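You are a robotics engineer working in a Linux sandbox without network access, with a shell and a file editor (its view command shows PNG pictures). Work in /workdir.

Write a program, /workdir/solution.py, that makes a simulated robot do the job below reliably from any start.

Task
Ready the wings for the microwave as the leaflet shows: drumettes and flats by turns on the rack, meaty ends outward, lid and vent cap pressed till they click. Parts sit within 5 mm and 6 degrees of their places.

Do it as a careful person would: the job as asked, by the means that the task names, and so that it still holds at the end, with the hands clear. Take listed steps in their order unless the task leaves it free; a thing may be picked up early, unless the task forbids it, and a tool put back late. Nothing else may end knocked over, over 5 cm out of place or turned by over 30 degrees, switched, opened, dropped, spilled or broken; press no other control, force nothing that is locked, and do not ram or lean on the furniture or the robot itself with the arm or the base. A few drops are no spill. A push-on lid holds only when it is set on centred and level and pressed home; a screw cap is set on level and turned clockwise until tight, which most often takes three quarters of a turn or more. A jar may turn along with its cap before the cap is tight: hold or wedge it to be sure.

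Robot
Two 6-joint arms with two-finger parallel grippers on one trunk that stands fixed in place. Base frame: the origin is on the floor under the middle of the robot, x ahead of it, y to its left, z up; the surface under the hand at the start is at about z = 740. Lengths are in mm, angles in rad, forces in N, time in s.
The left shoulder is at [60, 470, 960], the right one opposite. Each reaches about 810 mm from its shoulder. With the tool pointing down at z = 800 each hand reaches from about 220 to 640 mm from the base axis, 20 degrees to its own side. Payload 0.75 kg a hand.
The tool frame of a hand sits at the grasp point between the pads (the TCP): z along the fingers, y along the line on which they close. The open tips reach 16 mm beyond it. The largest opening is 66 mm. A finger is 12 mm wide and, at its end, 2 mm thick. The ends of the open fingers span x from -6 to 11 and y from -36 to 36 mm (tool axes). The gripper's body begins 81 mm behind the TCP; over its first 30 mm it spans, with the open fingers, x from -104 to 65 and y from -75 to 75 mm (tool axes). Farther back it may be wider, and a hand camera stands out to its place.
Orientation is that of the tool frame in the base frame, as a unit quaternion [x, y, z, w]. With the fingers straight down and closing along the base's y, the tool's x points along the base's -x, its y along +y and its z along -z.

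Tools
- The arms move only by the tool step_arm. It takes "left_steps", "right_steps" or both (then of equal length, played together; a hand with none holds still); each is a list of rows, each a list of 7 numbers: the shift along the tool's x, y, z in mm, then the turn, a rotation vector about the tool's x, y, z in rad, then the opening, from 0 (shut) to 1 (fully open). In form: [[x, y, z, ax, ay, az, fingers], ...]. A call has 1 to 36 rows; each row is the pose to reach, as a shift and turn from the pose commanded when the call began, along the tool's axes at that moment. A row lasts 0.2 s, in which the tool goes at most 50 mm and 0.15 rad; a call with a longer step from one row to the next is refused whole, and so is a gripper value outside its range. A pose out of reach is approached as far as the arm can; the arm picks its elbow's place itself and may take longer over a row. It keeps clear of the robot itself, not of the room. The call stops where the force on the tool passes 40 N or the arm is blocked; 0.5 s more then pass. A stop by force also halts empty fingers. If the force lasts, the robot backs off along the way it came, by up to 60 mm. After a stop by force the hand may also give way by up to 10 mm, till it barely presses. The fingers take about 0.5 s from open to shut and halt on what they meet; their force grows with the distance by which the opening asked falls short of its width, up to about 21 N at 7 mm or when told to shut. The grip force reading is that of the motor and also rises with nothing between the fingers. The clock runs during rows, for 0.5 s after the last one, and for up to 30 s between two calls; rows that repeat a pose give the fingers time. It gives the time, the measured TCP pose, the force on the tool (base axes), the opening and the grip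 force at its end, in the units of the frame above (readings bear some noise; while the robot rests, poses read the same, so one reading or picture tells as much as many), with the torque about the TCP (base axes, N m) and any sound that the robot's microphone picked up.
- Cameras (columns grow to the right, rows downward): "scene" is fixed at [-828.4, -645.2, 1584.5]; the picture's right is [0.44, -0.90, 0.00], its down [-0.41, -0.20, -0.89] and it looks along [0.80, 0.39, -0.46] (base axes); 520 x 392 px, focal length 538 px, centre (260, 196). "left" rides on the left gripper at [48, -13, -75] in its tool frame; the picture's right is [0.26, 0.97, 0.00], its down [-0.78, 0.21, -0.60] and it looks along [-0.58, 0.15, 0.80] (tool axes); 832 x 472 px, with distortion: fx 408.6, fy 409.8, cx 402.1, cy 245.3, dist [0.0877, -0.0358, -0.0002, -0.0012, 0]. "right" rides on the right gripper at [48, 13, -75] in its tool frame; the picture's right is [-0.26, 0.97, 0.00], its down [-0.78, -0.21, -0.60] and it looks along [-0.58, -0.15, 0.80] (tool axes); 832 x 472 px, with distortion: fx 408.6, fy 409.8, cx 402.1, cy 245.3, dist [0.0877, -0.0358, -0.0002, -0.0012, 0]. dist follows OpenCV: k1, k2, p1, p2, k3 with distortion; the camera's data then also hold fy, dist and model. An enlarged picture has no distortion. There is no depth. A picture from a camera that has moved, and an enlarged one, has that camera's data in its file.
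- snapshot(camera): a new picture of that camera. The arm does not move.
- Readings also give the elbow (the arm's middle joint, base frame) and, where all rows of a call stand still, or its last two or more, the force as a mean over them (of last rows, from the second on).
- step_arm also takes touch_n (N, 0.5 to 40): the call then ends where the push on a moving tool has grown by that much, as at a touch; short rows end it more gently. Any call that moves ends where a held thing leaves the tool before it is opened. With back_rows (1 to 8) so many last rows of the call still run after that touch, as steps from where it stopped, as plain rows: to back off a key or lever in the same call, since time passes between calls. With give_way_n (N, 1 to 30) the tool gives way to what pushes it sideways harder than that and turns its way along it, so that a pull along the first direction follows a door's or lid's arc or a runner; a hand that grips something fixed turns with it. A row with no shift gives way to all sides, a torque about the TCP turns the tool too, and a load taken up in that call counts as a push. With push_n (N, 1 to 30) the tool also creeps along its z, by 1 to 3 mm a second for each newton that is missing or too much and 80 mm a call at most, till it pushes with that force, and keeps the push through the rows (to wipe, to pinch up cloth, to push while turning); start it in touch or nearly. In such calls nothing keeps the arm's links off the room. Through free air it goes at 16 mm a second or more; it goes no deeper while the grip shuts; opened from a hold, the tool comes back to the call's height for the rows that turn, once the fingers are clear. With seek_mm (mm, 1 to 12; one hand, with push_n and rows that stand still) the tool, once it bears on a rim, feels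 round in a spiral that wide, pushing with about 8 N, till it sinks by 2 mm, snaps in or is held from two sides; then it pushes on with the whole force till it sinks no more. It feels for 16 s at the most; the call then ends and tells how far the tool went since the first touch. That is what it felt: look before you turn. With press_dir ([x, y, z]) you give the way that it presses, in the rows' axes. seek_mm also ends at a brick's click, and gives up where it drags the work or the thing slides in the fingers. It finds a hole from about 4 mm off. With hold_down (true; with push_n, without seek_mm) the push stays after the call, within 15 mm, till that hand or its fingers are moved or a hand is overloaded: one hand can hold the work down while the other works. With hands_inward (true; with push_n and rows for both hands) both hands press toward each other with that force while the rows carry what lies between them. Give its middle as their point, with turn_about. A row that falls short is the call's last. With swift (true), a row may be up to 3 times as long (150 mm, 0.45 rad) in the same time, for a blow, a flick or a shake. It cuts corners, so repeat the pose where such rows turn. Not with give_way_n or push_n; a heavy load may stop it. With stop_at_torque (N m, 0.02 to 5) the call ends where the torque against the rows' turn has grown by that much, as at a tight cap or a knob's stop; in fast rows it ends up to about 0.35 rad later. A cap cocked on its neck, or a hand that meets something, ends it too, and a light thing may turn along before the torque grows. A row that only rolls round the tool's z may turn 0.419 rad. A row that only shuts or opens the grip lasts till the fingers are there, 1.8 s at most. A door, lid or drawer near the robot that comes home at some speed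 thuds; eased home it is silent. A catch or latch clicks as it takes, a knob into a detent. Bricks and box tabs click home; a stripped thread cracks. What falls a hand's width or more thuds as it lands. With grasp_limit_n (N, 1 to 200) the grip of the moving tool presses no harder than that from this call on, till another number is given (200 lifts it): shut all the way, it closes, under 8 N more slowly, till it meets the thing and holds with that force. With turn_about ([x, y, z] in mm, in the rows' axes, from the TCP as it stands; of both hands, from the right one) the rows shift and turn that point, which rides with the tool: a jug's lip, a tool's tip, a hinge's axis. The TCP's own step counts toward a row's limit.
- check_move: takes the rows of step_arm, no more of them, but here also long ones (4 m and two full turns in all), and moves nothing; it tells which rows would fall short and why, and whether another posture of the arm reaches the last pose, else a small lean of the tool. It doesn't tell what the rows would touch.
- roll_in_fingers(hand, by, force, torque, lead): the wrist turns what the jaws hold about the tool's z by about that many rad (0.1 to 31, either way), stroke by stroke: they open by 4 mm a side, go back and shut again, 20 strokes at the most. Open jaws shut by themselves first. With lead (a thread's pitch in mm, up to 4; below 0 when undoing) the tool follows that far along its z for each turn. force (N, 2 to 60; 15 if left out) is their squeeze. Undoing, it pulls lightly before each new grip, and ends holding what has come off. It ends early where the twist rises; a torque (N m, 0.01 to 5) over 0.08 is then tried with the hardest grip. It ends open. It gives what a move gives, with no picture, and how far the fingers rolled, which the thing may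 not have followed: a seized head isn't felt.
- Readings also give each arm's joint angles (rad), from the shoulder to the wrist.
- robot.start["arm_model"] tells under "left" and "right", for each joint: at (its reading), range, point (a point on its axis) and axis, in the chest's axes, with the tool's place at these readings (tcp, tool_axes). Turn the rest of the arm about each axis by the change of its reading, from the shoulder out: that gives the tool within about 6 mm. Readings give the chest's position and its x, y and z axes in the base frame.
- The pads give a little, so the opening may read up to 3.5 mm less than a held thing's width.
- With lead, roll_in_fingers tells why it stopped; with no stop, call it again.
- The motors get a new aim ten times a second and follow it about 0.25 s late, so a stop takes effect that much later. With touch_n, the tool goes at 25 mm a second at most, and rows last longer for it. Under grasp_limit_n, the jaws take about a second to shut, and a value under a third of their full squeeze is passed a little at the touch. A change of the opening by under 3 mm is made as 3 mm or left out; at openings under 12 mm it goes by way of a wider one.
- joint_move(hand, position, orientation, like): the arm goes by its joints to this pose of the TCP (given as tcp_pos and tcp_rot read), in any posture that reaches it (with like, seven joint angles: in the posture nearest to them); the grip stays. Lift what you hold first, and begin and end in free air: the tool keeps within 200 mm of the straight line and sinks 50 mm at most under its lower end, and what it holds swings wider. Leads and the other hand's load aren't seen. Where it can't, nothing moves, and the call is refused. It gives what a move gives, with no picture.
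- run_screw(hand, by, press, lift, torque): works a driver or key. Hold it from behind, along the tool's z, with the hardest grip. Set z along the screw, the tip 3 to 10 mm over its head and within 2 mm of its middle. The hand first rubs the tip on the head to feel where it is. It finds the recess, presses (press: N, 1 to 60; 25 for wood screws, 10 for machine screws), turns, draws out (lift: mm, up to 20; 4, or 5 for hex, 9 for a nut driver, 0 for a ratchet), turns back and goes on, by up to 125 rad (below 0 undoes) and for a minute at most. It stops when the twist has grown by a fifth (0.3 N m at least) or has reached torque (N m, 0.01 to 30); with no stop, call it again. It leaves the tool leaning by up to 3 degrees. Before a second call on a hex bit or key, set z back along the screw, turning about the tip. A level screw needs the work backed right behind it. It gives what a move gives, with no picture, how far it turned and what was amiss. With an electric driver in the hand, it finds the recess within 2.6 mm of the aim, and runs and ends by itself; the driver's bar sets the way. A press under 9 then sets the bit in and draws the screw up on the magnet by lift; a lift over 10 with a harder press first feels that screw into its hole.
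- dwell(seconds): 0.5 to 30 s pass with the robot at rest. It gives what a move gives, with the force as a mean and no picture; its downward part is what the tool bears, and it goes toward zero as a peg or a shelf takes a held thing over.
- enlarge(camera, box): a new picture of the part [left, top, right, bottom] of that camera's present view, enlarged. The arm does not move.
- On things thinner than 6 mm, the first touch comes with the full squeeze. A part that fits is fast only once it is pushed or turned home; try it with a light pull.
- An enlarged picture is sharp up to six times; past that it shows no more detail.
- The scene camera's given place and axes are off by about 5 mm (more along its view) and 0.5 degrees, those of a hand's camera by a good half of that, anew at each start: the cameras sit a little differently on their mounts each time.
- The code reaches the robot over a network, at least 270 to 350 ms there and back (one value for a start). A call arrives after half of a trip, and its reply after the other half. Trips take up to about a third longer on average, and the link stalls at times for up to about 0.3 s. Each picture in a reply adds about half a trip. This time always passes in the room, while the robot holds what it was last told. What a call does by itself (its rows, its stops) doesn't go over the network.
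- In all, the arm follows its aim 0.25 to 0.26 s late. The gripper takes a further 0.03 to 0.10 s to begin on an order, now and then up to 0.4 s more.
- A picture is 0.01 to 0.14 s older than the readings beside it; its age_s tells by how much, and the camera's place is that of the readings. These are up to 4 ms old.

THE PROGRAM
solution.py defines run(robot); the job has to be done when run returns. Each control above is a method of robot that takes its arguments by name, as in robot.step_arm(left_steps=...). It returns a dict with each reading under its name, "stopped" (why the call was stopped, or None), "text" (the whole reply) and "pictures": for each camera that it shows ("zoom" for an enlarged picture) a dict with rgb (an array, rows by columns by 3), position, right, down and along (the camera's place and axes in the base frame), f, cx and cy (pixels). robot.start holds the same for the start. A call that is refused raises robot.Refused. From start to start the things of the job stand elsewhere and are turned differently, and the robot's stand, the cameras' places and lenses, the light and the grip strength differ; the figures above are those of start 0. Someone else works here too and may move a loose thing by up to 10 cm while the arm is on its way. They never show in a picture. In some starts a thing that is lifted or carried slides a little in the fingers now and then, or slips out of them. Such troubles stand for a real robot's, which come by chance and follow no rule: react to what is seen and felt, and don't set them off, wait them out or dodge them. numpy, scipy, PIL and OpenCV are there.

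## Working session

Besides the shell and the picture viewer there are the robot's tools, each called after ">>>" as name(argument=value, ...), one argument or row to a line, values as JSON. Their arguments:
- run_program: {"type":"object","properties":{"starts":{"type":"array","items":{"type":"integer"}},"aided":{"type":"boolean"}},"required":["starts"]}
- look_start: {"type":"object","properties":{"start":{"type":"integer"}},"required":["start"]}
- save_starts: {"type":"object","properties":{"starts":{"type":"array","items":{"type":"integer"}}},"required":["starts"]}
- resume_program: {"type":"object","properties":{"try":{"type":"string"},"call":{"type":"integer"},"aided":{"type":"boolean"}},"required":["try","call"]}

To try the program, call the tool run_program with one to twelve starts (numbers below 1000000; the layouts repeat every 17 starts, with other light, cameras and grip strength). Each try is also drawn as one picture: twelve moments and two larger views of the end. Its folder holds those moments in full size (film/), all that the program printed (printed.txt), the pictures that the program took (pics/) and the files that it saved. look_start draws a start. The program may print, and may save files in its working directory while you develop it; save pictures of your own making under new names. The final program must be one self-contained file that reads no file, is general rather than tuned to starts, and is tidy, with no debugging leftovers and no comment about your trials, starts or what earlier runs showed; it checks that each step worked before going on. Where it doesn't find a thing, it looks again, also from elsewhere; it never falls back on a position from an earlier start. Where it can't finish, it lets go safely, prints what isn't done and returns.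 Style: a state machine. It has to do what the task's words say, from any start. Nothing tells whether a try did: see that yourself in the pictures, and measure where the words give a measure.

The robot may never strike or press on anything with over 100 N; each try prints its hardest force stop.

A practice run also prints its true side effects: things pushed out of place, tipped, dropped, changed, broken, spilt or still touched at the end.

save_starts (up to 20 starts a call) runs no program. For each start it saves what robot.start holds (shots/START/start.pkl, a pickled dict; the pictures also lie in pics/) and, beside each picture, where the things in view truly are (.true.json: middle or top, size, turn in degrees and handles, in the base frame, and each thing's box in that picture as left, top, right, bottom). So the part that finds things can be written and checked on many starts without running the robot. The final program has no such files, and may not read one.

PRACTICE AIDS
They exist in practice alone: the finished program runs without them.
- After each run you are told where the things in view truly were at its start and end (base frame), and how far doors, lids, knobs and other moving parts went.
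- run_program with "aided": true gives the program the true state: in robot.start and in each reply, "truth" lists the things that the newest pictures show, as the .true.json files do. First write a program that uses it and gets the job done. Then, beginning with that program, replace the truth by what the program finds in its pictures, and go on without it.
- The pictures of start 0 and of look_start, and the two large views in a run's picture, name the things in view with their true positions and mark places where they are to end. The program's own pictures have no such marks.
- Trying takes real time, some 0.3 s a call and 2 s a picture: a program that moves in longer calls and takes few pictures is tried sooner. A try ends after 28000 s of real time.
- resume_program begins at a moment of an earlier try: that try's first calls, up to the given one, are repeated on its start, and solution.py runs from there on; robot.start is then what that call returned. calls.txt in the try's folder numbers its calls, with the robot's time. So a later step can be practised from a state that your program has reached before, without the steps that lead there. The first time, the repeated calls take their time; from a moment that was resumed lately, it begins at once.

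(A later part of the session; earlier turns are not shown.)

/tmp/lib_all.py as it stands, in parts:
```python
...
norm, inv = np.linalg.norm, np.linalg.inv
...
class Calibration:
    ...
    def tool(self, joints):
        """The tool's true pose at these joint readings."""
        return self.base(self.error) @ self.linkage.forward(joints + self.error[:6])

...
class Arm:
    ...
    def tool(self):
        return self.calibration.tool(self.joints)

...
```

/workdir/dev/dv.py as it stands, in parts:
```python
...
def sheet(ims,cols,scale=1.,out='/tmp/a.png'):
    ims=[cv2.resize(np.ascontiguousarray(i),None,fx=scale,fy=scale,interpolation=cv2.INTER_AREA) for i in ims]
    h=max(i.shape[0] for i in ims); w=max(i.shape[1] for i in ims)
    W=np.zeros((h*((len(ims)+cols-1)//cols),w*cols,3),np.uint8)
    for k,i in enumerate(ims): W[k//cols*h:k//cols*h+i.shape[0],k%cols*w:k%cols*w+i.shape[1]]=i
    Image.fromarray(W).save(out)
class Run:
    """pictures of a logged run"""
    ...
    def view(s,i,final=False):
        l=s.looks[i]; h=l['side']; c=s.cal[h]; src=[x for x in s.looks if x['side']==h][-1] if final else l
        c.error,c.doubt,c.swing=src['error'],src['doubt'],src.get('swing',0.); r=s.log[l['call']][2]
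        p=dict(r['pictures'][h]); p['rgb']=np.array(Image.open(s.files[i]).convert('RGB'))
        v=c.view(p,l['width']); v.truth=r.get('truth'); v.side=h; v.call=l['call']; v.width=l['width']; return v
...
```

>>> run_program(
  starts=[22,39,33,30],
  aided=true,
)

```text
start 22: the program ran to its end; ended at 1553 s after 664 calls; force stops 0; side effects: none; picture: runs/031_start22/film.png
truly, at the start (base frame, mm): round baking dish middle [547.0, 30.0, 755.0], turned 74.0 degrees; crisping rack middle [708.0, 340.0, 752.0], turned -90.0 degrees; barbecue drumette middle [425.0, 435.0, 762.0], turned 4.0 degrees; honey wing flat middle [518.0, 371.0, 760.0], turned -3.0 degrees; barbecue drumette middle [424.0, 243.0, 762.0], turned 178.0 degrees; honey wing flat middle [518.0, 307.0, 760.0], turned 2.0 degrees; barbecue drumette middle [424.0, 371.0, 762.0], turned -177.0 degrees; honey wing flat middle [518.0, 435.0, 760.0], turned -5.0 degrees; barbecue drumette middle [425.0, 307.0, 762.0], turned 5.0 degrees; honey wing flat middle [519.0, 243.0, 760.0], turned 176.0 degrees; sauce pot middle [383.0, -174.0, 764.0], turned -66.0 degrees; splash cover middle [615.0, -303.0, 787.0], turned 108.0 degrees; sauce pot lid middle [380.0, -359.0, 751.0], turned -117.0 degrees; vent cap middle [364.0, -446.0, 748.0], turned 69.0 degrees; wing pan middle [471.0, 339.0, 747.0], turned -90.0 degrees
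truly, at the end (base frame, mm): round baking dish middle [458.0, -35.0, 755.0], turned 71.0 degrees; crisping rack middle [493.0, -91.0, 782.0], turned -96.0 degrees; barbecue drumette middle [444.0, -89.0, 786.0], turned -45.0 degrees; honey wing flat middle [518.0, 371.0, 760.0], turned -3.0 degrees; barbecue drumette middle [424.0, 243.0, 762.0], turned 178.0 degrees; honey wing flat middle [518.0, 307.0, 760.0], turned 2.0 degrees; barbecue drumette middle [424.0, 371.0, 762.0], turned -177.0 degrees; honey wing flat middle [518.0, 435.0, 760.0], turned -5.0 degrees; barbecue drumette middle [425.0, 307.0, 762.0], turned 5.0 degrees; honey wing flat middle [519.0, 243.0, 760.0], turned 176.0 degrees; sauce pot middle [482.0, 54.0, 770.0], turned -99.0 degrees; splash cover middle [615.0, -303.0, 787.0], turned 108.0 degrees; sauce pot lid middle [509.0, 44.0, 772.0], turned -80.0 degrees; vent cap middle [364.0, -446.0, 748.0], turned 69.0 degrees; wing pan middle [471.0, 339.0, 747.0], turned -90.0 degrees
drop drumette [395.  39. 751.   9.  18.]
drumettes on the rack: injected
drumettes on the rack: the fingers missed the drumette
drumettes on the rack: the fingers missed the drumette
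drumettes on the rack: the wings on the rack are not clearly seen
drumettes on the rack: the wings on the rack are not clearly seen
drumettes on the rack: the wings on the rack are not clearly seen
drumettes on the rack: the wings on the rack are not clearly seen
drumettes on the rack: the wings on the rack are not clearly seen
drumettes on the rack: the wings on the rack are not clearly seen
drumettes on the rack: the wings on the rack are not clearly seen
Not done: drumettes on the rack, flats on the rack, cover on the dish, vent cap clicked on
calls 665 looks 155 clock 1063.7 1553.2

start 39: the program ran to its end; ended at 2597 s after 1119 calls; force stops 0; side effects: none; picture: runs/031_start39/film.png
truly, at the start (base frame, mm): round baking dish middle [547.0, 30.0, 755.0], turned 74.0 degrees; crisping rack middle [708.0, 340.0, 752.0], turned -90.0 degrees; barbecue drumette middle [425.0, 435.0, 762.0], turned 4.0 degrees; honey wing flat middle [518.0, 371.0, 760.0], turned -3.0 degrees; barbecue drumette middle [424.0, 243.0, 762.0], turned 178.0 degrees; honey wing flat middle [518.0, 307.0, 760.0], turned 2.0 degrees; barbecue drumette middle [424.0, 371.0, 762.0], turned -177.0 degrees; honey wing flat middle [518.0, 435.0, 760.0], turned -5.0 degrees; barbecue drumette middle [425.0, 307.0, 762.0], turned 5.0 degrees; honey wing flat middle [519.0, 243.0, 760.0], turned 176.0 degrees; sauce pot middle [383.0, -174.0, 764.0], turned -66.0 degrees; splash cover middle [615.0, -303.0, 787.0], turned 108.0 degrees; sauce pot lid middle [380.0, -359.0, 751.0], turned -117.0 degrees; vent cap middle [364.0, -446.0, 748.0], turned 69.0 degrees; wing pan middle [471.0, 339.0, 747.0], turned -90.0 degrees
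truly, at the end (base frame, mm): round baking dish middle [465.0, -21.0, 755.0], turned 71.0 degrees; crisping rack middle [464.0, -23.0, 757.0], turned -98.0 degrees; barbecue drumette middle [546.0, -34.0, 777.0], turned 175.0 degrees; honey wing flat middle [518.0, 371.0, 760.0], turned -3.0 degrees; barbecue drumette middle [424.0, 243.0, 762.0], turned 178.0 degrees; honey wing flat middle [518.0, 307.0, 760.0], turned 2.0 degrees; barbecue drumette middle [424.0, 371.0, 762.0], turned -177.0 degrees; honey wing flat middle [518.0, 435.0, 760.0], turned -5.0 degrees; barbecue drumette middle [425.0, 307.0, 762.0], turned 5.0 degrees; honey wing flat middle [519.0, 243.0, 760.0], turned 176.0 degrees; sauce pot middle [469.0, -25.0, 780.0], turned -23.0 degrees; splash cover middle [615.0, -303.0, 787.0], turned 108.0 degrees; sauce pot lid middle [481.0, -30.0, 805.0], turned 12.0 degrees; vent cap middle [364.0, -446.0, 748.0], turned 69.0 degrees; wing pan middle [471.0, 339.0, 747.0], turned -90.0 degrees
drop drumette [425. -79. 737. 148.  69.]
drumettes on the rack: injected
drumettes on the rack: the fingers missed the drumette
drumettes on the rack: the left arm stopped: out of reach
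drumettes on the rack: step_arm was refused: row 2 steps farther than a row can; nothing moved
drumettes on the rack: step_arm was refused: row 2 steps farther than a row can; nothing moved
drop drumette [502. -85. 743. 176. 107.]
drumettes on the rack: injected
drumettes on the rack: the right arm stopped: stopped in row 7 (right hand): the held thing left the tool; the commanded pose is now the measured one
drumettes on the rack: the right arm stopped: stopped in row 10 (right hand): the held thing left the tool; the commanded pose is now the measured one
drumettes on the rack: the place for the drumette is out of reach
drop drumette [546. -34. 745. 175.  24.]
drumettes on the rack: injected
drumettes on the rack: the drumette or its place is out of reach
drumettes on the rack: the drumette or its place is out of reach
drumettes on the rack: the drumette or its place is out of reach
drumettes on the rack: the drumette or its place is out of reach
drumettes on the rack: the drumette or its place is out of reach
Not done: drumettes on the rack, flats on the rack, cover on the dish, vent cap clicked on
calls 1120 looks 220 clock 1223.6 2597.1

start 33: the program ran to its end; ended at 1180 s after 512 calls; force stops 0; side effects: cook pot lid is still touched; picture: runs/031_start33/film.png
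truly, at the start (base frame, mm): round baking dish middle [540.0, -3.0, 755.0], turned -85.0 degrees; crisping rack middle [558.0, 290.0, 752.0], turned -90.0 degrees; barbecue drumette middle [281.0, 424.0, 762.0], turned 0.0 degrees; honey wing flat middle [369.0, 353.0, 760.0], turned -7.0 degrees; barbecue drumette middle [266.0, 233.0, 762.0], turned 174.0 degrees; honey wing flat middle [364.0, 290.0, 760.0], turned -2.0 degrees; barbecue drumette middle [275.0, 361.0, 762.0], turned 179.0 degrees; honey wing flat middle [374.0, 417.0, 760.0], turned -9.0 degrees; barbecue drumette middle [272.0, 296.0, 762.0], turned 1.0 degrees; honey wing flat middle [360.0, 225.0, 760.0], turned 172.0 degrees; sauce pot middle [465.0, -217.0, 764.0], turned 105.0 degrees; splash cover middle [550.0, -419.0, 787.0], turned -100.0 degrees; sauce pot lid middle [344.0, -90.0, 751.0], turned 134.0 degrees; vent cap middle [304.0, -299.0, 748.0], turned 19.0 degrees; wing pan middle [320.0, 325.0, 747.0], turned -94.0 degrees
truly, at the end (base frame, mm): round baking dish middle [380.0, 11.0, 755.0], turned -86.0 degrees; crisping rack middle [385.0, 13.0, 757.0], turned -93.0 degrees; barbecue drumette middle [281.0, 424.0, 762.0], turned 0.0 degrees; honey wing flat middle [369.0, 353.0, 760.0], turned -7.0 degrees; barbecue drumette middle [266.0, 233.0, 762.0], turned 174.0 degrees; honey wing flat middle [364.0, 290.0, 760.0], turned -2.0 degrees; barbecue drumette middle [275.0, 361.0, 762.0], turned 179.0 degrees; honey wing flat middle [374.0, 417.0, 760.0], turned -9.0 degrees; barbecue drumette middle [333.0, 0.0, 767.0], turned 135.0 degrees; honey wing flat middle [360.0, 225.0, 760.0], turned 172.0 degrees; splash cover middle [550.0, -419.0, 787.0], turned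 -100.0 degrees; sauce pot lid middle [380.0, 0.0, 805.0], turned 161.0 degrees; vent cap middle [304.0, -299.0, 748.0], turned 19.0 degrees; wing pan middle [320.0, 325.0, 747.0], turned -94.0 degrees
rack in the dish: the fingers missed the rack
drop drumette [327.  -8. 738. 137.  70.]
drumettes on the rack: injected
drumettes on the rack: the fingers missed the drumette
drumettes on the rack: step_arm was refused: row 1 steps farther than a row can; nothing moved
drumettes on the rack: step_arm was refused: row 1 steps farther than a row can; nothing moved
drumettes on the rack: step_arm was refused: row 1 steps farther than a row can; nothing moved
drumettes on the rack: step_arm was refused: row 1 steps farther than a row can; nothing moved
drumettes on the rack: step_arm was refused: row 1 steps farther than a row can; nothing moved
standing clear: step_arm was refused: row 1 steps farther than a row can; nothing moved
standing clear: step_arm was refused: row 1 steps farther than a row can; nothing moved
standing clear: step_arm was refused: row 1 steps farther than a row can; nothing moved
Not done: drumettes on the rack, flats on the rack, cover on the dish, vent cap clicked on
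calls 513 looks 109 clock 1177.1 868.2

start 30: the program ran to its end; ended at 2296 s after 1061 calls; force stops 0; side effects: none; picture: runs/031_start30/film.png
truly, at the start (base frame, mm): round baking dish middle [513.0, -52.0, 755.0], turned -83.0 degrees; crisping rack middle [658.0, 240.0, 752.0], turned -90.0 degrees; barbecue drumette middle [380.0, 368.0, 762.0], turned 2.0 degrees; honey wing flat middle [471.0, 302.0, 760.0], turned -5.0 degrees; barbecue drumette middle [373.0, 177.0, 762.0], turned 176.0 degrees; honey wing flat middle [469.0, 238.0, 760.0], turned 0.0 degrees; barbecue drumette middle [377.0, 305.0, 762.0], turned -179.0 degrees; honey wing flat middle [472.0, 366.0, 760.0], turned -7.0 degrees; barbecue drumette middle [376.0, 240.0, 762.0], turned 3.0 degrees; honey wing flat middle [468.0, 174.0, 760.0], turned 174.0 degrees; sauce pot middle [422.0, -246.0, 764.0], turned 121.0 degrees; splash cover middle [624.0, -339.0, 787.0], turned 0.0 degrees; sauce pot lid middle [340.0, -240.0, 751.0], turned -175.0 degrees; vent cap middle [379.0, -476.0, 748.0], turned -10.0 degrees; wing pan middle [423.0, 271.0, 747.0], turned -92.0 degrees
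truly, at the end (base frame, mm): round baking dish middle [415.0, -39.0, 755.0], turned -84.0 degrees; crisping rack middle [416.0, -40.0, 757.0], turned -90.0 degrees; barbecue drumette middle [417.0, -112.0, 767.0], turned 91.0 degrees; honey wing flat middle [467.0, -90.0, 765.0], turned 136.0 degrees; barbecue drumette middle [342.0, -41.0, 767.0], turned 0.0 degrees; honey wing flat middle [366.0, -89.0, 765.0], turned 46.0 degrees; barbecue drumette middle [414.0, 31.0, 767.0], turned -88.0 degrees; honey wing flat middle [364.0, 11.0, 765.0], turned -43.0 degrees; barbecue drumette middle [488.0, -40.0, 767.0], turned -179.0 degrees; honey wing flat middle [466.0, 12.0, 765.0], turned -133.0 degrees; sauce pot middle [417.0, -40.0, 773.0], turned 121.0 degrees; splash cover middle [415.0, -39.0, 809.0], turned -1.0 degrees; sauce pot lid middle [417.0, -40.0, 802.0], turned -176.0 degrees; vent cap middle [415.0, -39.0, 854.0], turned -10.0 degrees; wing pan middle [423.0, 271.0, 747.0], turned -92.0 degrees
drop drumette [ 412. -108.  749.   99.    0.]
drumettes on the rack: injected
drop drumette [345. 110. 727.  39.  98.]
drumettes on the rack: injected
drumettes on the rack: the drumette is no longer where it was
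flats on the rack: the left arm stopped: stopped in row 8 (left hand): the held thing left the tool; the commanded pose is now the measured one
drop flat [369.   0. 749. -60.   0.]
flats on the rack: injected
drop flat [400. 118. 735.  33.  22.]
flats on the rack: injected
The wings are ready for the microwave.
calls 1062 looks 218 clock 2161.5 2295.4
```

```bash
cd /workdir; for s in 22 33; do echo "=== $s"; awk '/INJECTED/{f=1} f' runs/031_start$s/trace.txt | cut -c1-200 | head -48; done
```

```text
=== 22
383 L86 INJECTED DROP drumette u 0.86 [395.  39. 751.   9.  18.]
383 L86 SETBACK injected
387 L86 STATE drumettes on the rack cpu 32
392 L87   sight right rack [447.7 -32.  745. ] err [-5.3 -0.   0. ] yaw -0.0 tilt 0.0/0 0.85/477
392 L87   sight right dish [449.7 -30.7 740. ] err [-5.3  0.3  0. ] yaw 17.9 tilt 0.0/0 0.98/89
392 L87   sight right lid [448.5 -31.4 790. ] err [-5.5  0.6  0. ] yaw -17.0 tilt 0.0/0 0.89/59
392 L87   wing drumette 0 0.65 [392.5  41.8 749. ] err [-2.5  2.8 -2. ] yaw 0.6 tilt 0.0/18 sure 0.26
395 L88   sight right rack [448.  -32.1 745. ] err [-5.  -0.1  0. ] yaw -0.1 tilt 0.0/0 0.88/459
395 L88   sight right dish [450.  -30.6 740. ] err [-5.   0.4  0. ] yaw 17.9 tilt 0.0/0 0.94/81
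395 L88   sight right lid [448.7 -31.5 790. ] err [-5.3  0.5  0. ] yaw -17.0 tilt 0.0/0 0.90/61
395 L88   wing drumette 0 0.47 [394.   38.8 749. ] err [-1.  -0.2 -2. ] yaw -1.7 tilt 0.0/18 sure 0.36
398 L89   sight right rack [447.7 -31.9 745. ] err [-5.3  0.1  0. ] yaw -0.1 tilt 0.0/0 0.75/407
398 L89   sight right dish [449.8 -30.5 740. ] err [-5.2  0.5  0. ] yaw 17.9 tilt 0.0/0 0.92/76
398 L89   sight right lid [448.4 -31.2 790. ] err [-5.6  0.8  0. ] yaw -17.0 tilt 0.0/0 0.93/63
398 L89   wing drumette 0 0.53 [388.6  43.5 749. ] err [-6.4  4.5 -2. ] yaw 2.7 tilt 0.0/18 sure 0.36
402 L90   wing drumette None 0.00 [394.8  38.  749. ] err [-0.2 -1.  -2. ] yaw 6.0 tilt 0.0/18 sure 0.00
402 L90 approach right drumette tool [380.  34. 777.] lean 10 q [ 1.03  1.21  0.67 -0.11  1.12  0.8 ]
414 L93 BERTH left [520.   569.06 740.  ] 180
419 L94   wing drumette None 0.00 [388.4  37.2 749. ] err [-6.6 -1.8 -2. ] yaw -1.5 tilt 0.0/18 sure 0.00
419 L94 approach left drumette tool [371.  35. 776.] lean 0 q [-0.92  1.05  0.98 -0.08  1.11  2.03]
426 L94  reached [ 1.   -2.03  8.95  0.13 -0.07 -0.46]
430 L94 SETBACK the fingers missed the drumette
430 L94 STATE drumettes on the rack cpu 40
437 L95   sight right rack [449.1 -33.9 745. ] err [-5.9  0.1  0. ] yaw -0.1 tilt 0.0/0 0.84/463
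437 L95   sight right dish [451.1 -32.5 740. ] err [-5.9  0.5  0. ] yaw 17.9 tilt 0.0/0 0.98/90
437 L95   sight right lid [449.9 -33.3 790. ] err [-5.1  0.7  0. ] yaw -16.0 tilt 0.0/0 0.89/59
437 L95   wing drumette 0 0.77 [394.4  34.9 749. ] err [-3.6  2.9 -8. ] yaw 0.4 tilt 0.0/0 sure 0.59
440 L96   sight right rack [449.2 -33.7 745. ] err [-5.8  0.3  0. ] yaw -0.1 tilt 0.0/0 0.87/449
440 L96   sight right dish [451.3 -32.3 740. ] err [-5.7  0.7  0. ] yaw 17.9 tilt 0.0/0 0.98/91
440 L96   sight right lid [450.  -33.1 790. ] err [-5.   0.9  0. ] yaw -16.0 tilt 0.0/0 0.96/65
440 L96   wing drumette 0 0.49 [396.3  33.6 749. ] err [-1.7  1.6 -8. ] yaw -0.5 tilt 0.0/0 sure 0.26
443 L97   sight right rack [449. -34. 745.] err [-6.  0.  0.] yaw -0.1 tilt 0.0/0 0.77/415
443 L97   sight right dish [451.1 -32.5 740. ] err [-5.9  0.5  0. ] yaw 17.9 tilt 0.0/0 0.91/78
443 L97   sight right lid [449.7 -33.4 790. ] err [-5.3  0.6  0. ] yaw -16.0 tilt 0.0/0 0.94/63
443 L97   wing drumette 0 0.48 [391.   37.1 749. ] err [-7.   5.1 -8. ] yaw -0.9 tilt 0.0/0 sure 0.34
447 L98   wing drumette None 0.00 [397.3  30.3 749. ] err [-0.7 -1.7 -8. ] yaw -1.5 tilt 0.0/0 sure 0.00
447 L98 approach right drumette tool [382.  28. 777.] lean 10 q [ 1.03  1.21  0.67 -0.12  1.13  0.93]
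459 L101 BERTH left [520.   569.06 740.  ] 180
464 L102   wing drumette 0 0.42 [395.1  32.3 749. ] err [-2.9  0.3 -8. ] yaw -0.0 tilt 0.0/0 sure 0.22
464 L102 approach left drumette tool [377.  30. 776.] lean 0 q [-0.91  1.08  0.92 -0.08  1.14  2.01]
471 L102  reached [ 1.07 -1.78  9.3  -0.44 -0.4  -0.12]
476 L102 SETBACK the fingers missed the drumette
476 L102 STATE drumettes on the rack cpu 48
483 L103   sight right rack [451.4 -36.4 745. ] err [-5.6  0.6  0. ] yaw 0.6 tilt 0.0/0 0.85/466
483 L103   sight right dish [453.4 -35.  740. ] err [-5.6  0.   0. ] yaw 18.9 tilt 0.0/0 0.97/89
483 L103   sight right lid [452.1 -35.8 790. ] err [-4.9  0.2  0. ] yaw -16.0 tilt 0.0/0 0.91/61
483 L103   wing drumette 0 0.72 [397.3  33.2 749. ] err [-3.7  3.2 -8. ] yaw 1.2 tilt 0.0/0 sure 0.46
486 L104   sight right rack [451.6 -36.4 745. ] err [-5.4  0.6  0. ] yaw 0.5 tilt 0.0/0 0.87/457
=== 33
422 L93 INJECTED DROP drumette u 0.90 [327.  -8. 738. 137.  70.]
422 L93 SETBACK injected
426 L93 STATE drumettes on the rack cpu 35
430 L94   sight left rack [376.8  11.7 745. ] err [0.8 4.7 0. ] yaw 0.8 tilt 0.0/0 0.88/493
430 L94   sight left dish [375.5   8.9 740. ] err [0.5 3.9 0. ] yaw -4.2 tilt 0.0/0 0.95/88
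430 L94   sight left lid [376.7  12.1 790. ] err [0.7 4.1 0. ] yaw 0.0 tilt 0.0/0 0.87/58
430 L94   wing drumette -98 0.50 [327.5  -3.8 749. ] err [ 0.5  4.2 11. ] yaw 0.0 tilt 0.0/70 sure 0.48
433 L95   sight left rack [376.9  11.7 745. ] err [0.9 4.7 0. ] yaw 0.8 tilt 0.0/0 0.86/474
433 L95   sight left dish [375.9   9.  740. ] err [0.9 4.  0. ] yaw -4.2 tilt 0.0/0 0.95/88
433 L95   sight left lid [376.7  12.  790. ] err [0.7 4.  0. ] yaw 0.0 tilt 0.0/0 0.91/60
433 L95   wing drumette -41 0.71 [328.7  -1.7 749. ] err [ 1.7  6.3 11. ] yaw -6.8 tilt 0.0/70 sure 0.61
436 L96   sight left rack [376.6  11.5 745. ] err [0.6 4.5 0. ] yaw 0.9 tilt 0.0/0 0.87/483
436 L96   sight left dish [375.4   8.5 740. ] err [0.4 3.5 0. ] yaw -4.2 tilt 0.0/0 0.95/88
436 L96   sight left lid [376.3  11.8 790. ] err [0.3 3.8 0. ] yaw 0.0 tilt 0.0/0 0.90/61
436 L96   wing drumette -98 0.51 [327.7  -4.3 749. ] err [ 0.7  3.7 11. ] yaw 1.7 tilt 0.0/70 sure 0.42
445 L99 BERTH left [580. 419. 740.] 0
450 L100   wing drumette -98 0.44 [327.8  -4.7 749. ] err [ 0.8  3.3 11. ] yaw -1.3 tilt 0.0/70 sure 0.44
450 L100 approach left drumette tool [336. -13. 776.] lean 20 q [-1.07  0.94  1.25  0.11  0.62  2.73]
457 L100  reached [  6.36 -20.45  35.51  -5.12  -2.64  -1.59]
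461 L100 SETBACK the fingers missed the drumette
461 L100 STATE drumettes on the rack cpu 41
466 L101   sight left rack [381.2  19.3 745. ] err [0.2 4.3 0. ] yaw 0.7 tilt 0.0/0 0.88/496
466 L101   sight left dish [379.   15.5 740. ] err [1.  4.5 0. ] yaw -4.2 tilt 0.0/0 0.98/87
466 L101   sight left lid None 0.45/30 0.39/26
466 L101   wing drumette -98 0.55 [330.9   6.4 749. ] err [ 1.9  5.4 10. ] yaw 0.5 tilt 0.0/69 sure 0.40
469 L102   sight left rack [381.   19.2 745. ] err [-0.   4.2  0. ] yaw 0.7 tilt 0.0/0 0.86/460
469 L102   sight left dish [379.   15.6 740. ] err [1.  4.6 0. ] yaw -4.2 tilt 0.0/0 0.98/85
469 L102   sight left lid None 0.34/23 0.25/17
469 L102   wing drumette -41 0.47 [330.5   7.3 749. ] err [ 1.5  6.3 10. ] yaw -7.2 tilt 0.0/69 sure 0.36
472 L103   sight left rack [381.1  19.  745. ] err [0.1 4.  0. ] yaw 0.7 tilt 0.0/0 0.89/495
472 L103   sight left dish [379.  15. 740.] err [1. 4. 0.] yaw -4.2 tilt 0.0/0 0.95/89
472 L103   sight left lid None 0.38/26 0.40/27
481 L106 BERTH left [580. 419. 740.] 0
486 L107   wing drumette None 0.00 [328.1  12.4 749. ] err [-0.9 11.4 10. ] yaw -16.0 tilt 0.0/69 sure 0.00
493 L108   wing drumette None 0.00 [327.3  12.7 749. ] err [-1.7 11.7 10. ] yaw -16.0 tilt 0.0/69 sure 0.00
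493 L108 approach left drumette tool [334.   3. 778.] lean 21 q [-0.96  0.9   1.34 -0.37  0.58 -2.79]
500 L108  reached [  4.25 -20.8   33.19  -4.94  -3.17  -2.27]
503 L108 SETBACK step_arm was refused: row 1 steps farther than a row can; nothing moved
507 L108 STATE drumettes on the rack cpu 50
508 L108 SETBACK step_arm was refused: row 1 steps farther than a row can; nothing moved
508 L108 STATE drumettes on the rack cpu 50
509 L108 SETBACK step_arm was refused: row 1 steps farther than a row can; nothing moved
```

View /workdir/runs/031_start22/film.png

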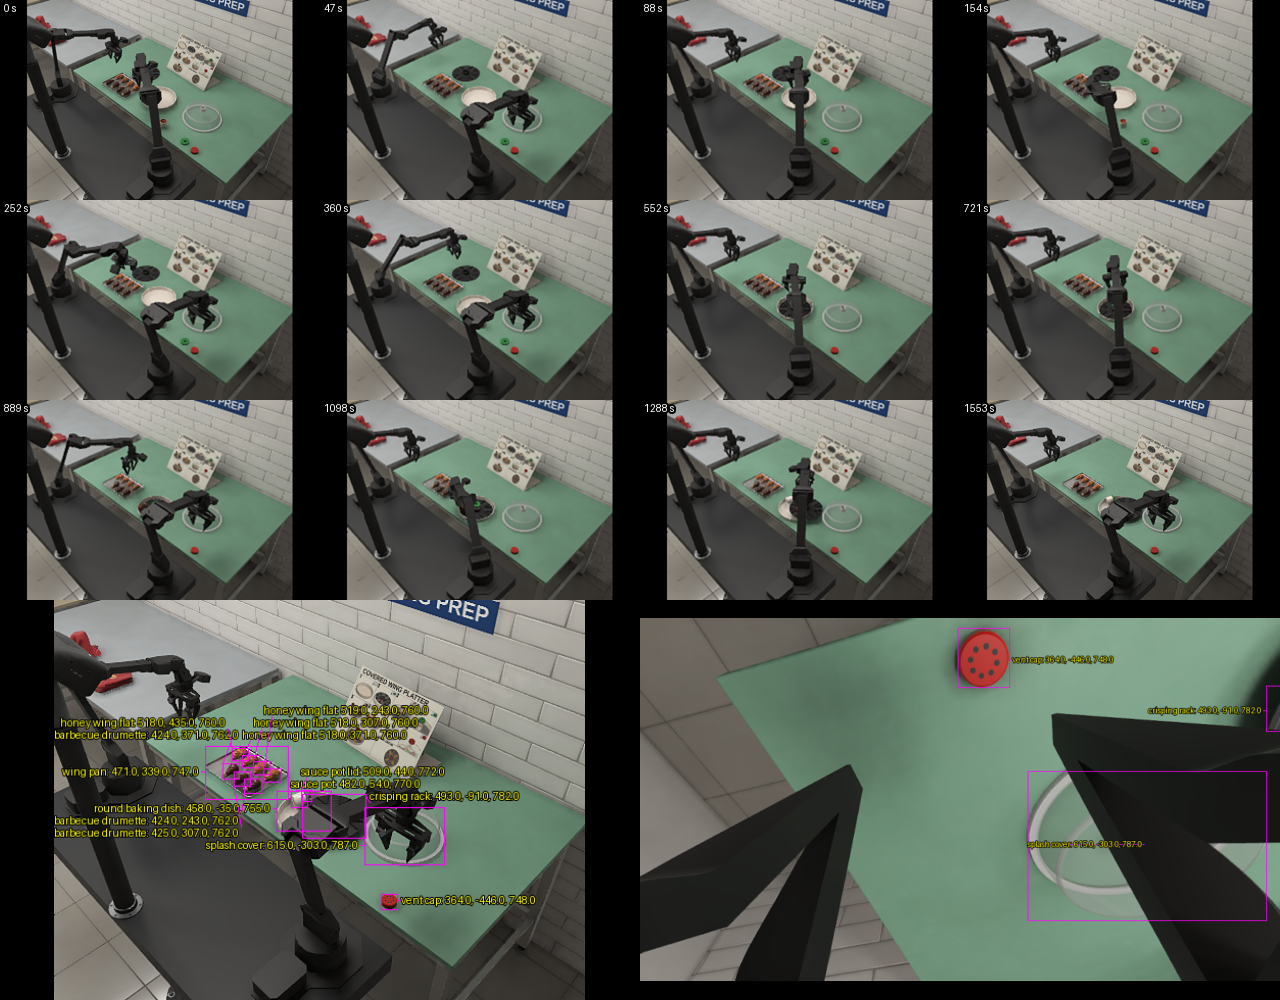

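```bash
cd /workdir; awk '/INJECTED/{f=1} f' runs/031_start22/trace.txt | grep -v "sight" | cut -c1-200 | sed -n 22,45p; echo; echo == 39;  awk '/INJECTED/{f=1} f' runs/031_start39/trace.txt | grep -v "sight\|  wing flat\|held" | cut -c1-170 | head -90
```

```text
464 L102 approach left drumette tool [377.  30. 776.] lean 0 q [-0.91  1.08  0.92 -0.08  1.14  2.01]
471 L102  reached [ 1.07 -1.78  9.3  -0.44 -0.4  -0.12]
476 L102 SETBACK the fingers missed the drumette
476 L102 STATE drumettes on the rack cpu 48
483 L103   wing drumette 0 0.72 [397.3  33.2 749. ] err [-3.7  3.2 -8. ] yaw 1.2 tilt 0.0/0 sure 0.46
486 L104   wing drumette 0 0.44 [398.9  31.4 749. ] err [-2.1  1.4 -8. ] yaw 0.6 tilt 0.0/0 sure 0.06
489 L105   wing drumette 0 0.51 [394.2  35.2 749. ] err [-6.8  5.2 -8. ] yaw 1.0 tilt 0.0/0 sure 0.25
493 L106   wing drumette 0 0.42 [398.5  29.5 749. ] err [-2.5 -0.5 -8. ] yaw 0.0 tilt 0.0/0 sure 0.26
493 L106 approach right drumette tool [383.  27. 777.] lean 10 q [ 1.03  1.21  0.68 -0.12  1.13  0.92]
500 L106  reached [ 1.73  3.72  9.73  1.47 -0.62  0.33]
503 L107   held drumette [-11.4  -0.4  28.5] [398.3  30.8 749. ] err [-7.7 -2.2  2. ] yaw -9.0 tilt 0.0/14 0.19/9 0.29/10 w 31.4
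508 L108   held drumette [-13.1  -1.1  26.7] [ 450.7 -105.4  785.7] err [-1.3 -0.4  4.7] yaw -6.1 tilt 11.5/14 0.07/3 0.62/23 w 31.4
510 L109   held drumette [-13.1  -1.1  26.7] [ 452.  -107.4  783.1] err [-4.   3.6  8.1] yaw -3.5 tilt 0.5/23 0.53/19 0.67/24 w 31.4
512 L110   held drumette [-13.1  -1.1  26.7] [ 450.3 -108.   762.3] err [-3.7  4.   8.3] yaw -3.5 tilt 0.3/23 0.50/18 0.53/19 w 31.4
521 L111   held drumette [-14.7  -1.7  29.1] [ 451.2 -103.8  749. ] err [-3.8  1.2 -0. ] yaw 1.1 tilt 1.2/0 0.31/11 0.62/25 w 31.4
521 L111  lowered True [ 1.57  3.05 -0.05  0.2  -1.19  3.51] q [ 0.57  0.95  1.26  0.5   0.83 -1.22] F [6.0, 5.1, 1.3]
525 L111 MOVED drumette corrections 5
525 L111 STATE drumettes on the rack cpu 57
540 L115   !! heard: thud
545 L117 SETBACK the wings on the rack are not clearly seen
545 L117 STATE drumettes on the rack cpu 61
567 L124 SETBACK the wings on the rack are not clearly seen
567 L124 STATE drumettes on the rack cpu 66
586 L130 SETBACK the wings on the rack are not clearly seen

== 39
485 L100 INJECTED DROP drumette u 0.64 [425. -79. 737. 148.  69.]
485 L100 SETBACK injected
489 L100 STATE drumettes on the rack cpu 37
492 L101   wing drumette None 0.00 [422.4 -73.2 749. ] err [-2.6  5.8 12. ] yaw -5.5 tilt 0.0/69 sure 0.00
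495 L102   wing drumette -41 0.45 [423.1 -76.1 749. ] err [-1.9  2.9 12. ] yaw -0.9 tilt 0.0/69 sure 0.34
498 L103   wing drumette -41 0.43 [422.4 -76.4 749. ] err [-2.6  2.6 12. ] yaw -1.8 tilt 0.0/69 sure 0.39
507 L106 BERTH right [ 490.   -539.01  740.  ] 150
511 L107   wing drumette -41 0.46 [422.7 -76.6 749. ] err [-2.3  2.4 12. ] yaw -0.9 tilt 0.0/69 sure 0.46
511 L107 approach right drumette tool [439. -87. 776.] lean 10 q [0.71 1.11 0.89 0.21 1.18 1.19]
518 L107  reached [15.04  9.39 36.61  3.35 -3.43 -1.21]
524 L107 SETBACK the fingers missed the drumette
524 L107 STATE drumettes on the rack cpu 43
528 L108   wing drumette None 0.00 [431.8 -54.2 749. ] err [-3.2  5.8 12. ] yaw -6.5 tilt 0.0/71 sure 0.00
531 L109   wing drumette -98 0.53 [429.9 -59.4 749. ] err [-5.1  0.6 12. ] yaw 1.5 tilt 0.0/71 sure 0.41
534 L110   wing drumette -41 0.51 [432.5 -57.5 749. ] err [-2.5  2.5 12. ] yaw -1.4 tilt 0.0/71 sure 0.48
545 L113 BERTH left [520.   568.99 740.  ] 180
549 L114   wing drumette None 0.00 [436.9 -63.7 749. ] err [ 0.9 -1.7 12. ] yaw -6.5 tilt 0.0/71 sure 0.00
549 L114 approach left drumette tool [450. -72. 779.] lean 21 q [-0.9   1.37  0.38 -0.12  1.01 -0.27]
553 L114   !! left hand out of reach, approached as far as the arm can: row 1 (row 1: joint 2 at its end (1 is at the shoulder); short by 24.0 mm and 0.0 rad)
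553 L114 SETBACK the left arm stopped: out of reach
557 L114 STATE drumettes on the rack cpu 51
563 L115   wing drumette -98 0.48 [432.6 -65.2 749. ] err [-3.4  1.8 11. ] yaw 3.0 tilt 0.0/80 sure 0.42
566 L116   wing drumette -98 0.56 [432.2 -66.2 749. ] err [-3.8  0.8 11. ] yaw 0.8 tilt 0.0/80 sure 0.51
569 L117   wing drumette -98 0.58 [432.2 -65.5 749. ] err [-3.8  1.5 11. ] yaw 1.3 tilt 0.0/80 sure 0.45
578 L120 BERTH right [ 490.   -539.01  740.  ] 150
582 L121   wing drumette -98 0.49 [431.8 -65.5 749. ] err [-4.2  1.5 11. ] yaw 0.4 tilt 0.0/80 sure 0.50
582 L121 approach right drumette tool [447. -77. 776.] lean 10 q [0.72 1.15 0.8  0.21 1.21 1.26]
589 L121  reached [0.74 3.3  6.77 0.95 0.01 1.  ]
605 L123   wing drumette -98 0.55 [ 491.8 -538.1  740. ] err [-2.2  1.9 13. ] yaw -0.0 tilt 0.0/98 sure 0.58
608 L124   wing drumette -98 0.67 [ 492.5 -537.8  740. ] err [-1.5  2.2 13. ] yaw -0.2 tilt 0.0/98 sure 0.63
626 L124 ROLLED BACK -98
630 L125   wing drumette 0 0.71 [ 496.5 -531.8  740. ] err [-1.5  0.2  0. ] yaw -0.3 tilt 0.0/0 sure 0.59
633 L126   wing drumette 0 0.86 [ 495.8 -531.4  740. ] err [-2.2  0.6  0. ] yaw -0.7 tilt 0.0/0 sure 0.68
633 L126 STATE drumettes on the rack cpu 62
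639 L128   wing drumette 0 0.75 [ 495.9 -531.6  740. ] err [-2.1  0.4  0. ] yaw -0.3 tilt 0.0/0 sure 0.59
643 L129   wing drumette 0 0.74 [ 496.5 -532.   740. ] err [-1.5  0.   0. ] yaw -0.9 tilt 0.0/0 sure 0.61
643 L129 approach right drumette tool [ 509. -542.  770.] lean 21 q [-0.16  0.71  1.78 -0.08  0.27  0.51]
646 L129  reached [ 0.1   0.73 -0.41 -0.07 -0.09 -0.18]
656 L131 INJECTED DROP drumette u 0.83 [502. -85. 743. 176. 107.]
656 L131 SETBACK injected
660 L131 STATE drumettes on the rack cpu 68
666 L133   wing drumette None 0.00 [514.4 -86.7 749. ] err [12.4 -1.7  6. ] yaw -168.5 tilt 0.0/107 sure 0.00
669 L134   wing drumette 89 0.53 [497.6 -84.9 749. ] err [-4.4  0.1  6. ] yaw 1.7 tilt 0.0/107 sure 0.40
679 L137 BERTH right [ 490.   -539.01  740.  ] 150
683 L138   wing drumette 89 0.46 [496.8 -86.  749. ] err [-5.2 -1.   6. ] yaw 4.2 tilt 0.0/107 sure 0.41
683 L138 approach right drumette tool [514. -86. 777.] lean 10 q [ 0.73  1.2   0.71 -0.1   1.09  0.75]
687 L138  reached [-0.56 -0.39  0.52 -0.04  0.19  0.13]
700 L139 STATE drumettes on the rack cpu 79
707 L141   wing drumette None 0.00 [516.3 -87.7 749. ] err [14.3 -3.7  6. ] yaw -172.0 tilt 0.0/107 sure 0.00
710 L142   wing drumette 89 0.54 [497.  -84.6 749. ] err [-5.  -0.6  6. ] yaw 0.6 tilt 0.0/107 sure 0.44
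720 L145 BERTH right [ 490.   -539.01  740.  ] 150
724 L146   wing drumette 89 0.42 [496.8 -85.3 749. ] err [-5.2 -1.3  6. ] yaw 3.8 tilt 0.0/107 sure 0.40
724 L146 approach right drumette tool [514. -87. 777.] lean 10 q [ 0.73  1.2   0.69 -0.11  1.11  0.83]
727 L146  reached [-0.74  0.19  0.09  0.79 -0.35  0.47]
743 L148   wing drumette 89 0.68 [ 483.6 -538.8  740. ] err [-2.4 -0.8  9. ] yaw 0.9 tilt 0.0/89 sure 0.61
746 L149   wing drumette 89 0.71 [ 483.  -538.1  740. ] err [-3.  -0.1  9. ] yaw 0.6 tilt 0.0/89 sure 0.73
764 L149 ROLLED BACK 89
768 L150   wing drumette 53 0.61 [ 485.8 -533.8  740. ] err [-4.2 -1.8 10. ] yaw -0.2 tilt 0.0/53 sure 0.62
771 L151   wing drumette 53 0.61 [ 485.9 -533.2  740. ] err [-4.1 -1.2 10. ] yaw 0.5 tilt 0.0/53 sure 0.60
789 L151 ROLLED BACK 53
793 L152   wing drumette 0 0.69 [ 486.6 -533.   740. ] err [-1.4  1.   0. ] yaw 0.3 tilt 0.0/0 sure 0.52
796 L153   wing drumette 0 0.79 [ 485.7 -532.7  740. ] err [-2.3  1.3  0. ] yaw -0.3 tilt 0.0/0 sure 0.62
796 L153 STATE drumettes on the rack cpu 95
802 L155   wing drumette 0 0.78 [ 486.4 -533.1  740. ] err [-1.6  0.9  0. ] yaw 0.3 tilt 0.0/0 sure 0.56
806 L156   wing drumette 0 0.79 [ 487.1 -533.9  740. ] err [-0.9  0.1  0. ] yaw -0.3 tilt 0.0/0 sure 0.57
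806 L156 approach right drumette tool [ 497. -546.  770.] lean 21 q [-0.14  0.69  1.81 -0.33  0.28  0.94]
810 L156  reached [-0.58  0.03 -0.1  -0.34 -0.01  0.58]
831 L159 STATE drumettes on the rack cpu 102
838 L161   wing drumette 0 0.87 [ 483.1 -530.8  740. ] err [-2.9  0.2  0. ] yaw 0.2 tilt 0.0/0 sure 0.66
842 L162   wing drumette 0 0.71 [ 484.6 -531.1  740. ] err [-1.4 -0.1  0. ] yaw -0.1 tilt 0.0/0 sure 0.51
842 L162 approach right drumette tool [ 499. -539.  770.] lean 17 q [-0.2   0.71  1.75  0.19  0.38  0.08]
845 L162  reached [-0.38  0.09  0.07  0.06 -0.38 -0.38]
862 L166  lowered False [-1.53 -1.96  5.64 -0.54  0.81 -0.7 ] q [ 0.75  1.39  0.31 -0.09  1.17  0.86] F [15.7, 14.6, -4.3]
873 L168  lowered True [ 0.08 -0.24  1.83  0.67 -1.12  0.5 ] q [ 0.75  1.34  0.42 -0.1   1.06  0.86] F [-12.4, -12.1, 4.1]
876 L168 MOVED drumette corrections 5
876 L168 STATE drumettes on the rack cpu 110
880 L169   wing drumette 53 0.43 [516.1 -34.1 749. ] err [-2.9 -1.1 10. ] yaw 0.4 tilt 0.0/53 sure 0.31
880 L169   wing drumette None 0.00 [542.8 -25.5 749. ] err [23.8  7.5 10. ] yaw -162.5 tilt 0.0/53 sure 0.00
883 L170   wing drumette 53 0.69 [515.7 -34.1 749. ] err [-3.3 -1.1 10. ] yaw 0.5 tilt 0.0/53 sure 0.46
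886 L171   wing drumette 53 0.63 [515.7 -34.  749. ] err [-3.3 -1.  10. ] yaw 1.4 tilt 0.0/53 sure 0.58
896 L174 BERTH right [ 490.   -539.01  740.  ] 150
900 L175   wing drumette 53 0.47 [515.2 -33.9 749. ] err [-3.8 -0.9 10. ] yaw 0.7 tilt 0.0/53 sure 0.39
900 L175   wing drumette None 0.00 [546.4 -25.3 749. ] err [27.4  7.7 10. ] yaw -170.0 tilt 0.0/53 sure 0.00
900 L175 approach right drumette tool [530. -28. 778.] lean 20 q [ 0.79  1.28  0.56 -0.15  0.97  0.47]
907 L175  reached [-0.46 -0.31 -1.2   0.05  0.26  0.14]
923 L177   wing drumette 53 0.60 [ 489.  -541.6  740. ] err [-3.  -1.6 10. ] yaw 0.8 tilt 0.0/53 sure 0.55
926 L178   wing drumette 53 0.63 [ 489.1 -541.5  740. ] err [-2.9 -1.5 10. ] yaw -0.1 tilt 0.0/53 sure 0.61
941 L178 ROLLED BACK 53
945 L179   wing drumette 0 0.70 [ 487.8 -541.6  740. ] err [-1.2  0.4  0. ] yaw -0.5 tilt 0.0/0 sure 0.56
948 L180   wing drumette 0 0.83 [ 487.2 -541.6  740. ] err [-1.8  0.4  0. ] yaw -0.6 tilt 0.0/0 sure 0.68
```

```bash
cd /workdir; cat > dev/slips.py <<'E'
import pickle,glob,numpy as np,sys
for d in sorted(sum((glob.glob('/workdir/runs/%s*'%a) for a in sys.argv[1:]),[])):
    try: log,looks=pickle.load(open(d+'/log.pkl','rb'))
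    except Exception: continue
    for i,(n,k,r) in enumerate(log):
        if 'left the tool' in (r.get('stopped') or ''):
            h='left' if 'left hand' in r['stopped'] else 'right'; p=np.array(r[h+'_tcp_pos'])
            for n2,k2,r2 in log[i:]:
                T=r2.get('truth')
                if T and n2=='snapshot':
                    ws=[t for t in T if 'wing flat' in t['name'] or 'drumette' in t['name']]; dish=[t for t in T if 'dish' in t['name']]
                    if ws and dish:
                        t=min(ws,key=lambda t:np.linalg.norm(t['centre'][:2]-p[:2])); v=np.array(t['centre'][:2])-dish[0]['centre'][:2]
                        print(d[-11:],i,h,'tcp',p.round(),'r_tcp %.0f'%np.linalg.norm(p[:2]-dish[0]['centre'][:2]),t['name'],t['centre'],'r %.0f'%np.linalg.norm(v),'yaw-in %.0f'%((t['yaw']-np.degrees(np.arctan2(v[1],v[0])))%360-180),'tilt',t['tilt']); break
E
python3 dev/slips.py 01 02 031
```

```text
/021_start8 694 left tcp [528. 222. 797.] r_tcp 282 honey wing flat [522.0, 221.0, 760.0] r 280 yaw-in 106 tilt 0
022_start20 320 left tcp [320. 322. 857.] r_tcp 315 barbecue drumette [326.0, 330.0, 762.0] r 322 yaw-in -85 tilt 0
024_start27 388 left tcp [316. 397. 856.] r_tcp 393 barbecue drumette [291.0, 406.0, 762.0] r 406 yaw-in 79 tilt 0
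025_start22 405 right tcp [406. -83. 855.] r_tcp 56 barbecue drumette [405.0, -93.0, 764.0] r 63 yaw-in -5 tilt 97
031_start30 571 left tcp [324.  92. 797.] r_tcp 160 barbecue drumette [340.0, 111.0, 753.0] r 168 yaw-in 97 tilt 98
031_start30 717 left tcp [467. 287. 855.] r_tcp 330 honey wing flat [469.0, 297.0, 760.0] r 340 yaw-in 94 tilt 0
031_start39 691 right tcp [517. -84. 797.] r_tcp 81 barbecue drumette [502.0, -84.0, 767.0] r 73 yaw-in 52 tilt 107
031_start39 823 right tcp [553. -36. 784.] r_tcp 89 honey wing flat [519.0, 243.0, 760.0] r 269 yaw-in -82 tilt 0
```

```bash
cd /workdir; cat > /tmp/q.py <<'E'
exec(open('/workdir/dev/dv.py').read())
R=Run('031_start22'); ims=[]
for i in (87,106,107,111,112,113):
    v=R.view(i); ims.append((255*(v.rgb/255.)**.7).astype(np.uint8)); print(i,v.call,v.tool[:3,3],[(t['name'][-9:],t['centre'],t['tilt']) for t in v.truth if t['name'] in('crisping rack','sauce pot lid') or 'drum' in t['name'] and t['centre'][1]<100])
sheet(ims,2,.8)
for i in range(518,541):
    n,k,r=R.log[i]; print(i,n,len(k.get('right_steps',[])),np.round(r.get('right_tcp_pos',0)),r.get('right_gripper_width'),np.round(r.get('right_contact_force',0)))
E
python3 /tmp/q.py
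```

```text
87 392 [403.43 -78.25 983.66] [('ping rack', [453.0, -32.0, 757.0], 0), (' drumette', [395.0, 39.0, 775.0], 18), ('e pot lid', [454.0, -32.0, 802.0], 0)]
106 493 [366.48  29.23 829.79] [('ping rack', [457.0, -37.0, 757.0], 0), (' drumette', [401.0, 30.0, 775.0], 0), ('e pot lid', [457.0, -36.0, 802.0], 0)]
107 503 [382.01  27.85 775.06] [('ping rack', [457.0, -37.0, 757.0], 0), (' drumette', [406.0, 33.0, 774.0], 14), ('e pot lid', [458.0, -36.0, 802.0], 0)]
111 521 [ 450.37 -129.24  770.67] [('ping rack', [457.0, -37.0, 757.0], 0), (' drumette', [455.0, -105.0, 767.0], 0), ('e pot lid', [458.0, -36.0, 802.0], 0)]
112 529 [405.4  -82.97 979.6 ] [('ping rack', [421.0, -57.0, 879.0], 67), (' drumette', [417.0, -72.0, 941.0], 67), ('e pot lid', [439.0, -18.0, 895.0], 68)]
113 532 [366.16 -32.6  969.72] [('ping rack', [407.0, -24.0, 871.0], 62), (' drumette', [387.0, -31.0, 932.0], 62), ('e pot lid', [447.0, -14.0, 891.0], 63)]
518 step_arm 7 [ 458. -126.  773.] 31.4 [2. 1. 5.]
519 step_arm 7 [ 457. -127.  773.] 31.4 [7. 6. 0.]
520 step_arm 7 [ 457. -128.  773.] 31.4 [6. 5. 1.]
521 snapshot 0 0 None 0
522 step_arm 3 [ 457. -128.  773.] 33.3 [1. 0. 1.]
523 step_arm 3 [ 457. -128.  773.] 33.3 [2. 1. 0.]
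524 step_arm 12 [ 454. -131.  802.] 33.3 [ 0. -1. -7.]
525 step_arm 3 [ 454. -130.  804.] 33.7 [-0. -0. -6.]
526 step_arm 6 [ 453. -132.  896.] 34.8 [ 0. -0. -8.]
527 joint_move 0 [ 454. -132.  897.] 34.8 [ 3.  2. -1.]
528 step_arm 11 [410. -81. 980.] 34.8 [-10. -12.  -7.]
529 snapshot 0 0 None 0
530 joint_move 0 [410. -81. 979.] 34.8 [6. 7. 0.]
531 step_arm 14 [370. -31. 971.] 34.8 [ 5.  4. -5.]
532 snapshot 0 0 None 0
533 joint_move 0 [370. -30. 971.] 34.8 [5. 7. 0.]
534 step_arm 26 [ 475. -120.  972.] 34.8 [-7. -4. -5.]
535 snapshot 0 0 None 0
536 joint_move 0 [ 476. -120.  972.] 34.8 [ 3.  3. -1.]
537 step_arm 15 [445. -55. 984.] 34.8 [ 7. 10. -2.]
538 snapshot 0 0 None 0
539 joint_move 0 [443. -54. 984.] 34.8 [ 2.  2. -2.]
540 step_arm 33 [458. -61. 989.] 65.9 [11. 12.  3.]
```

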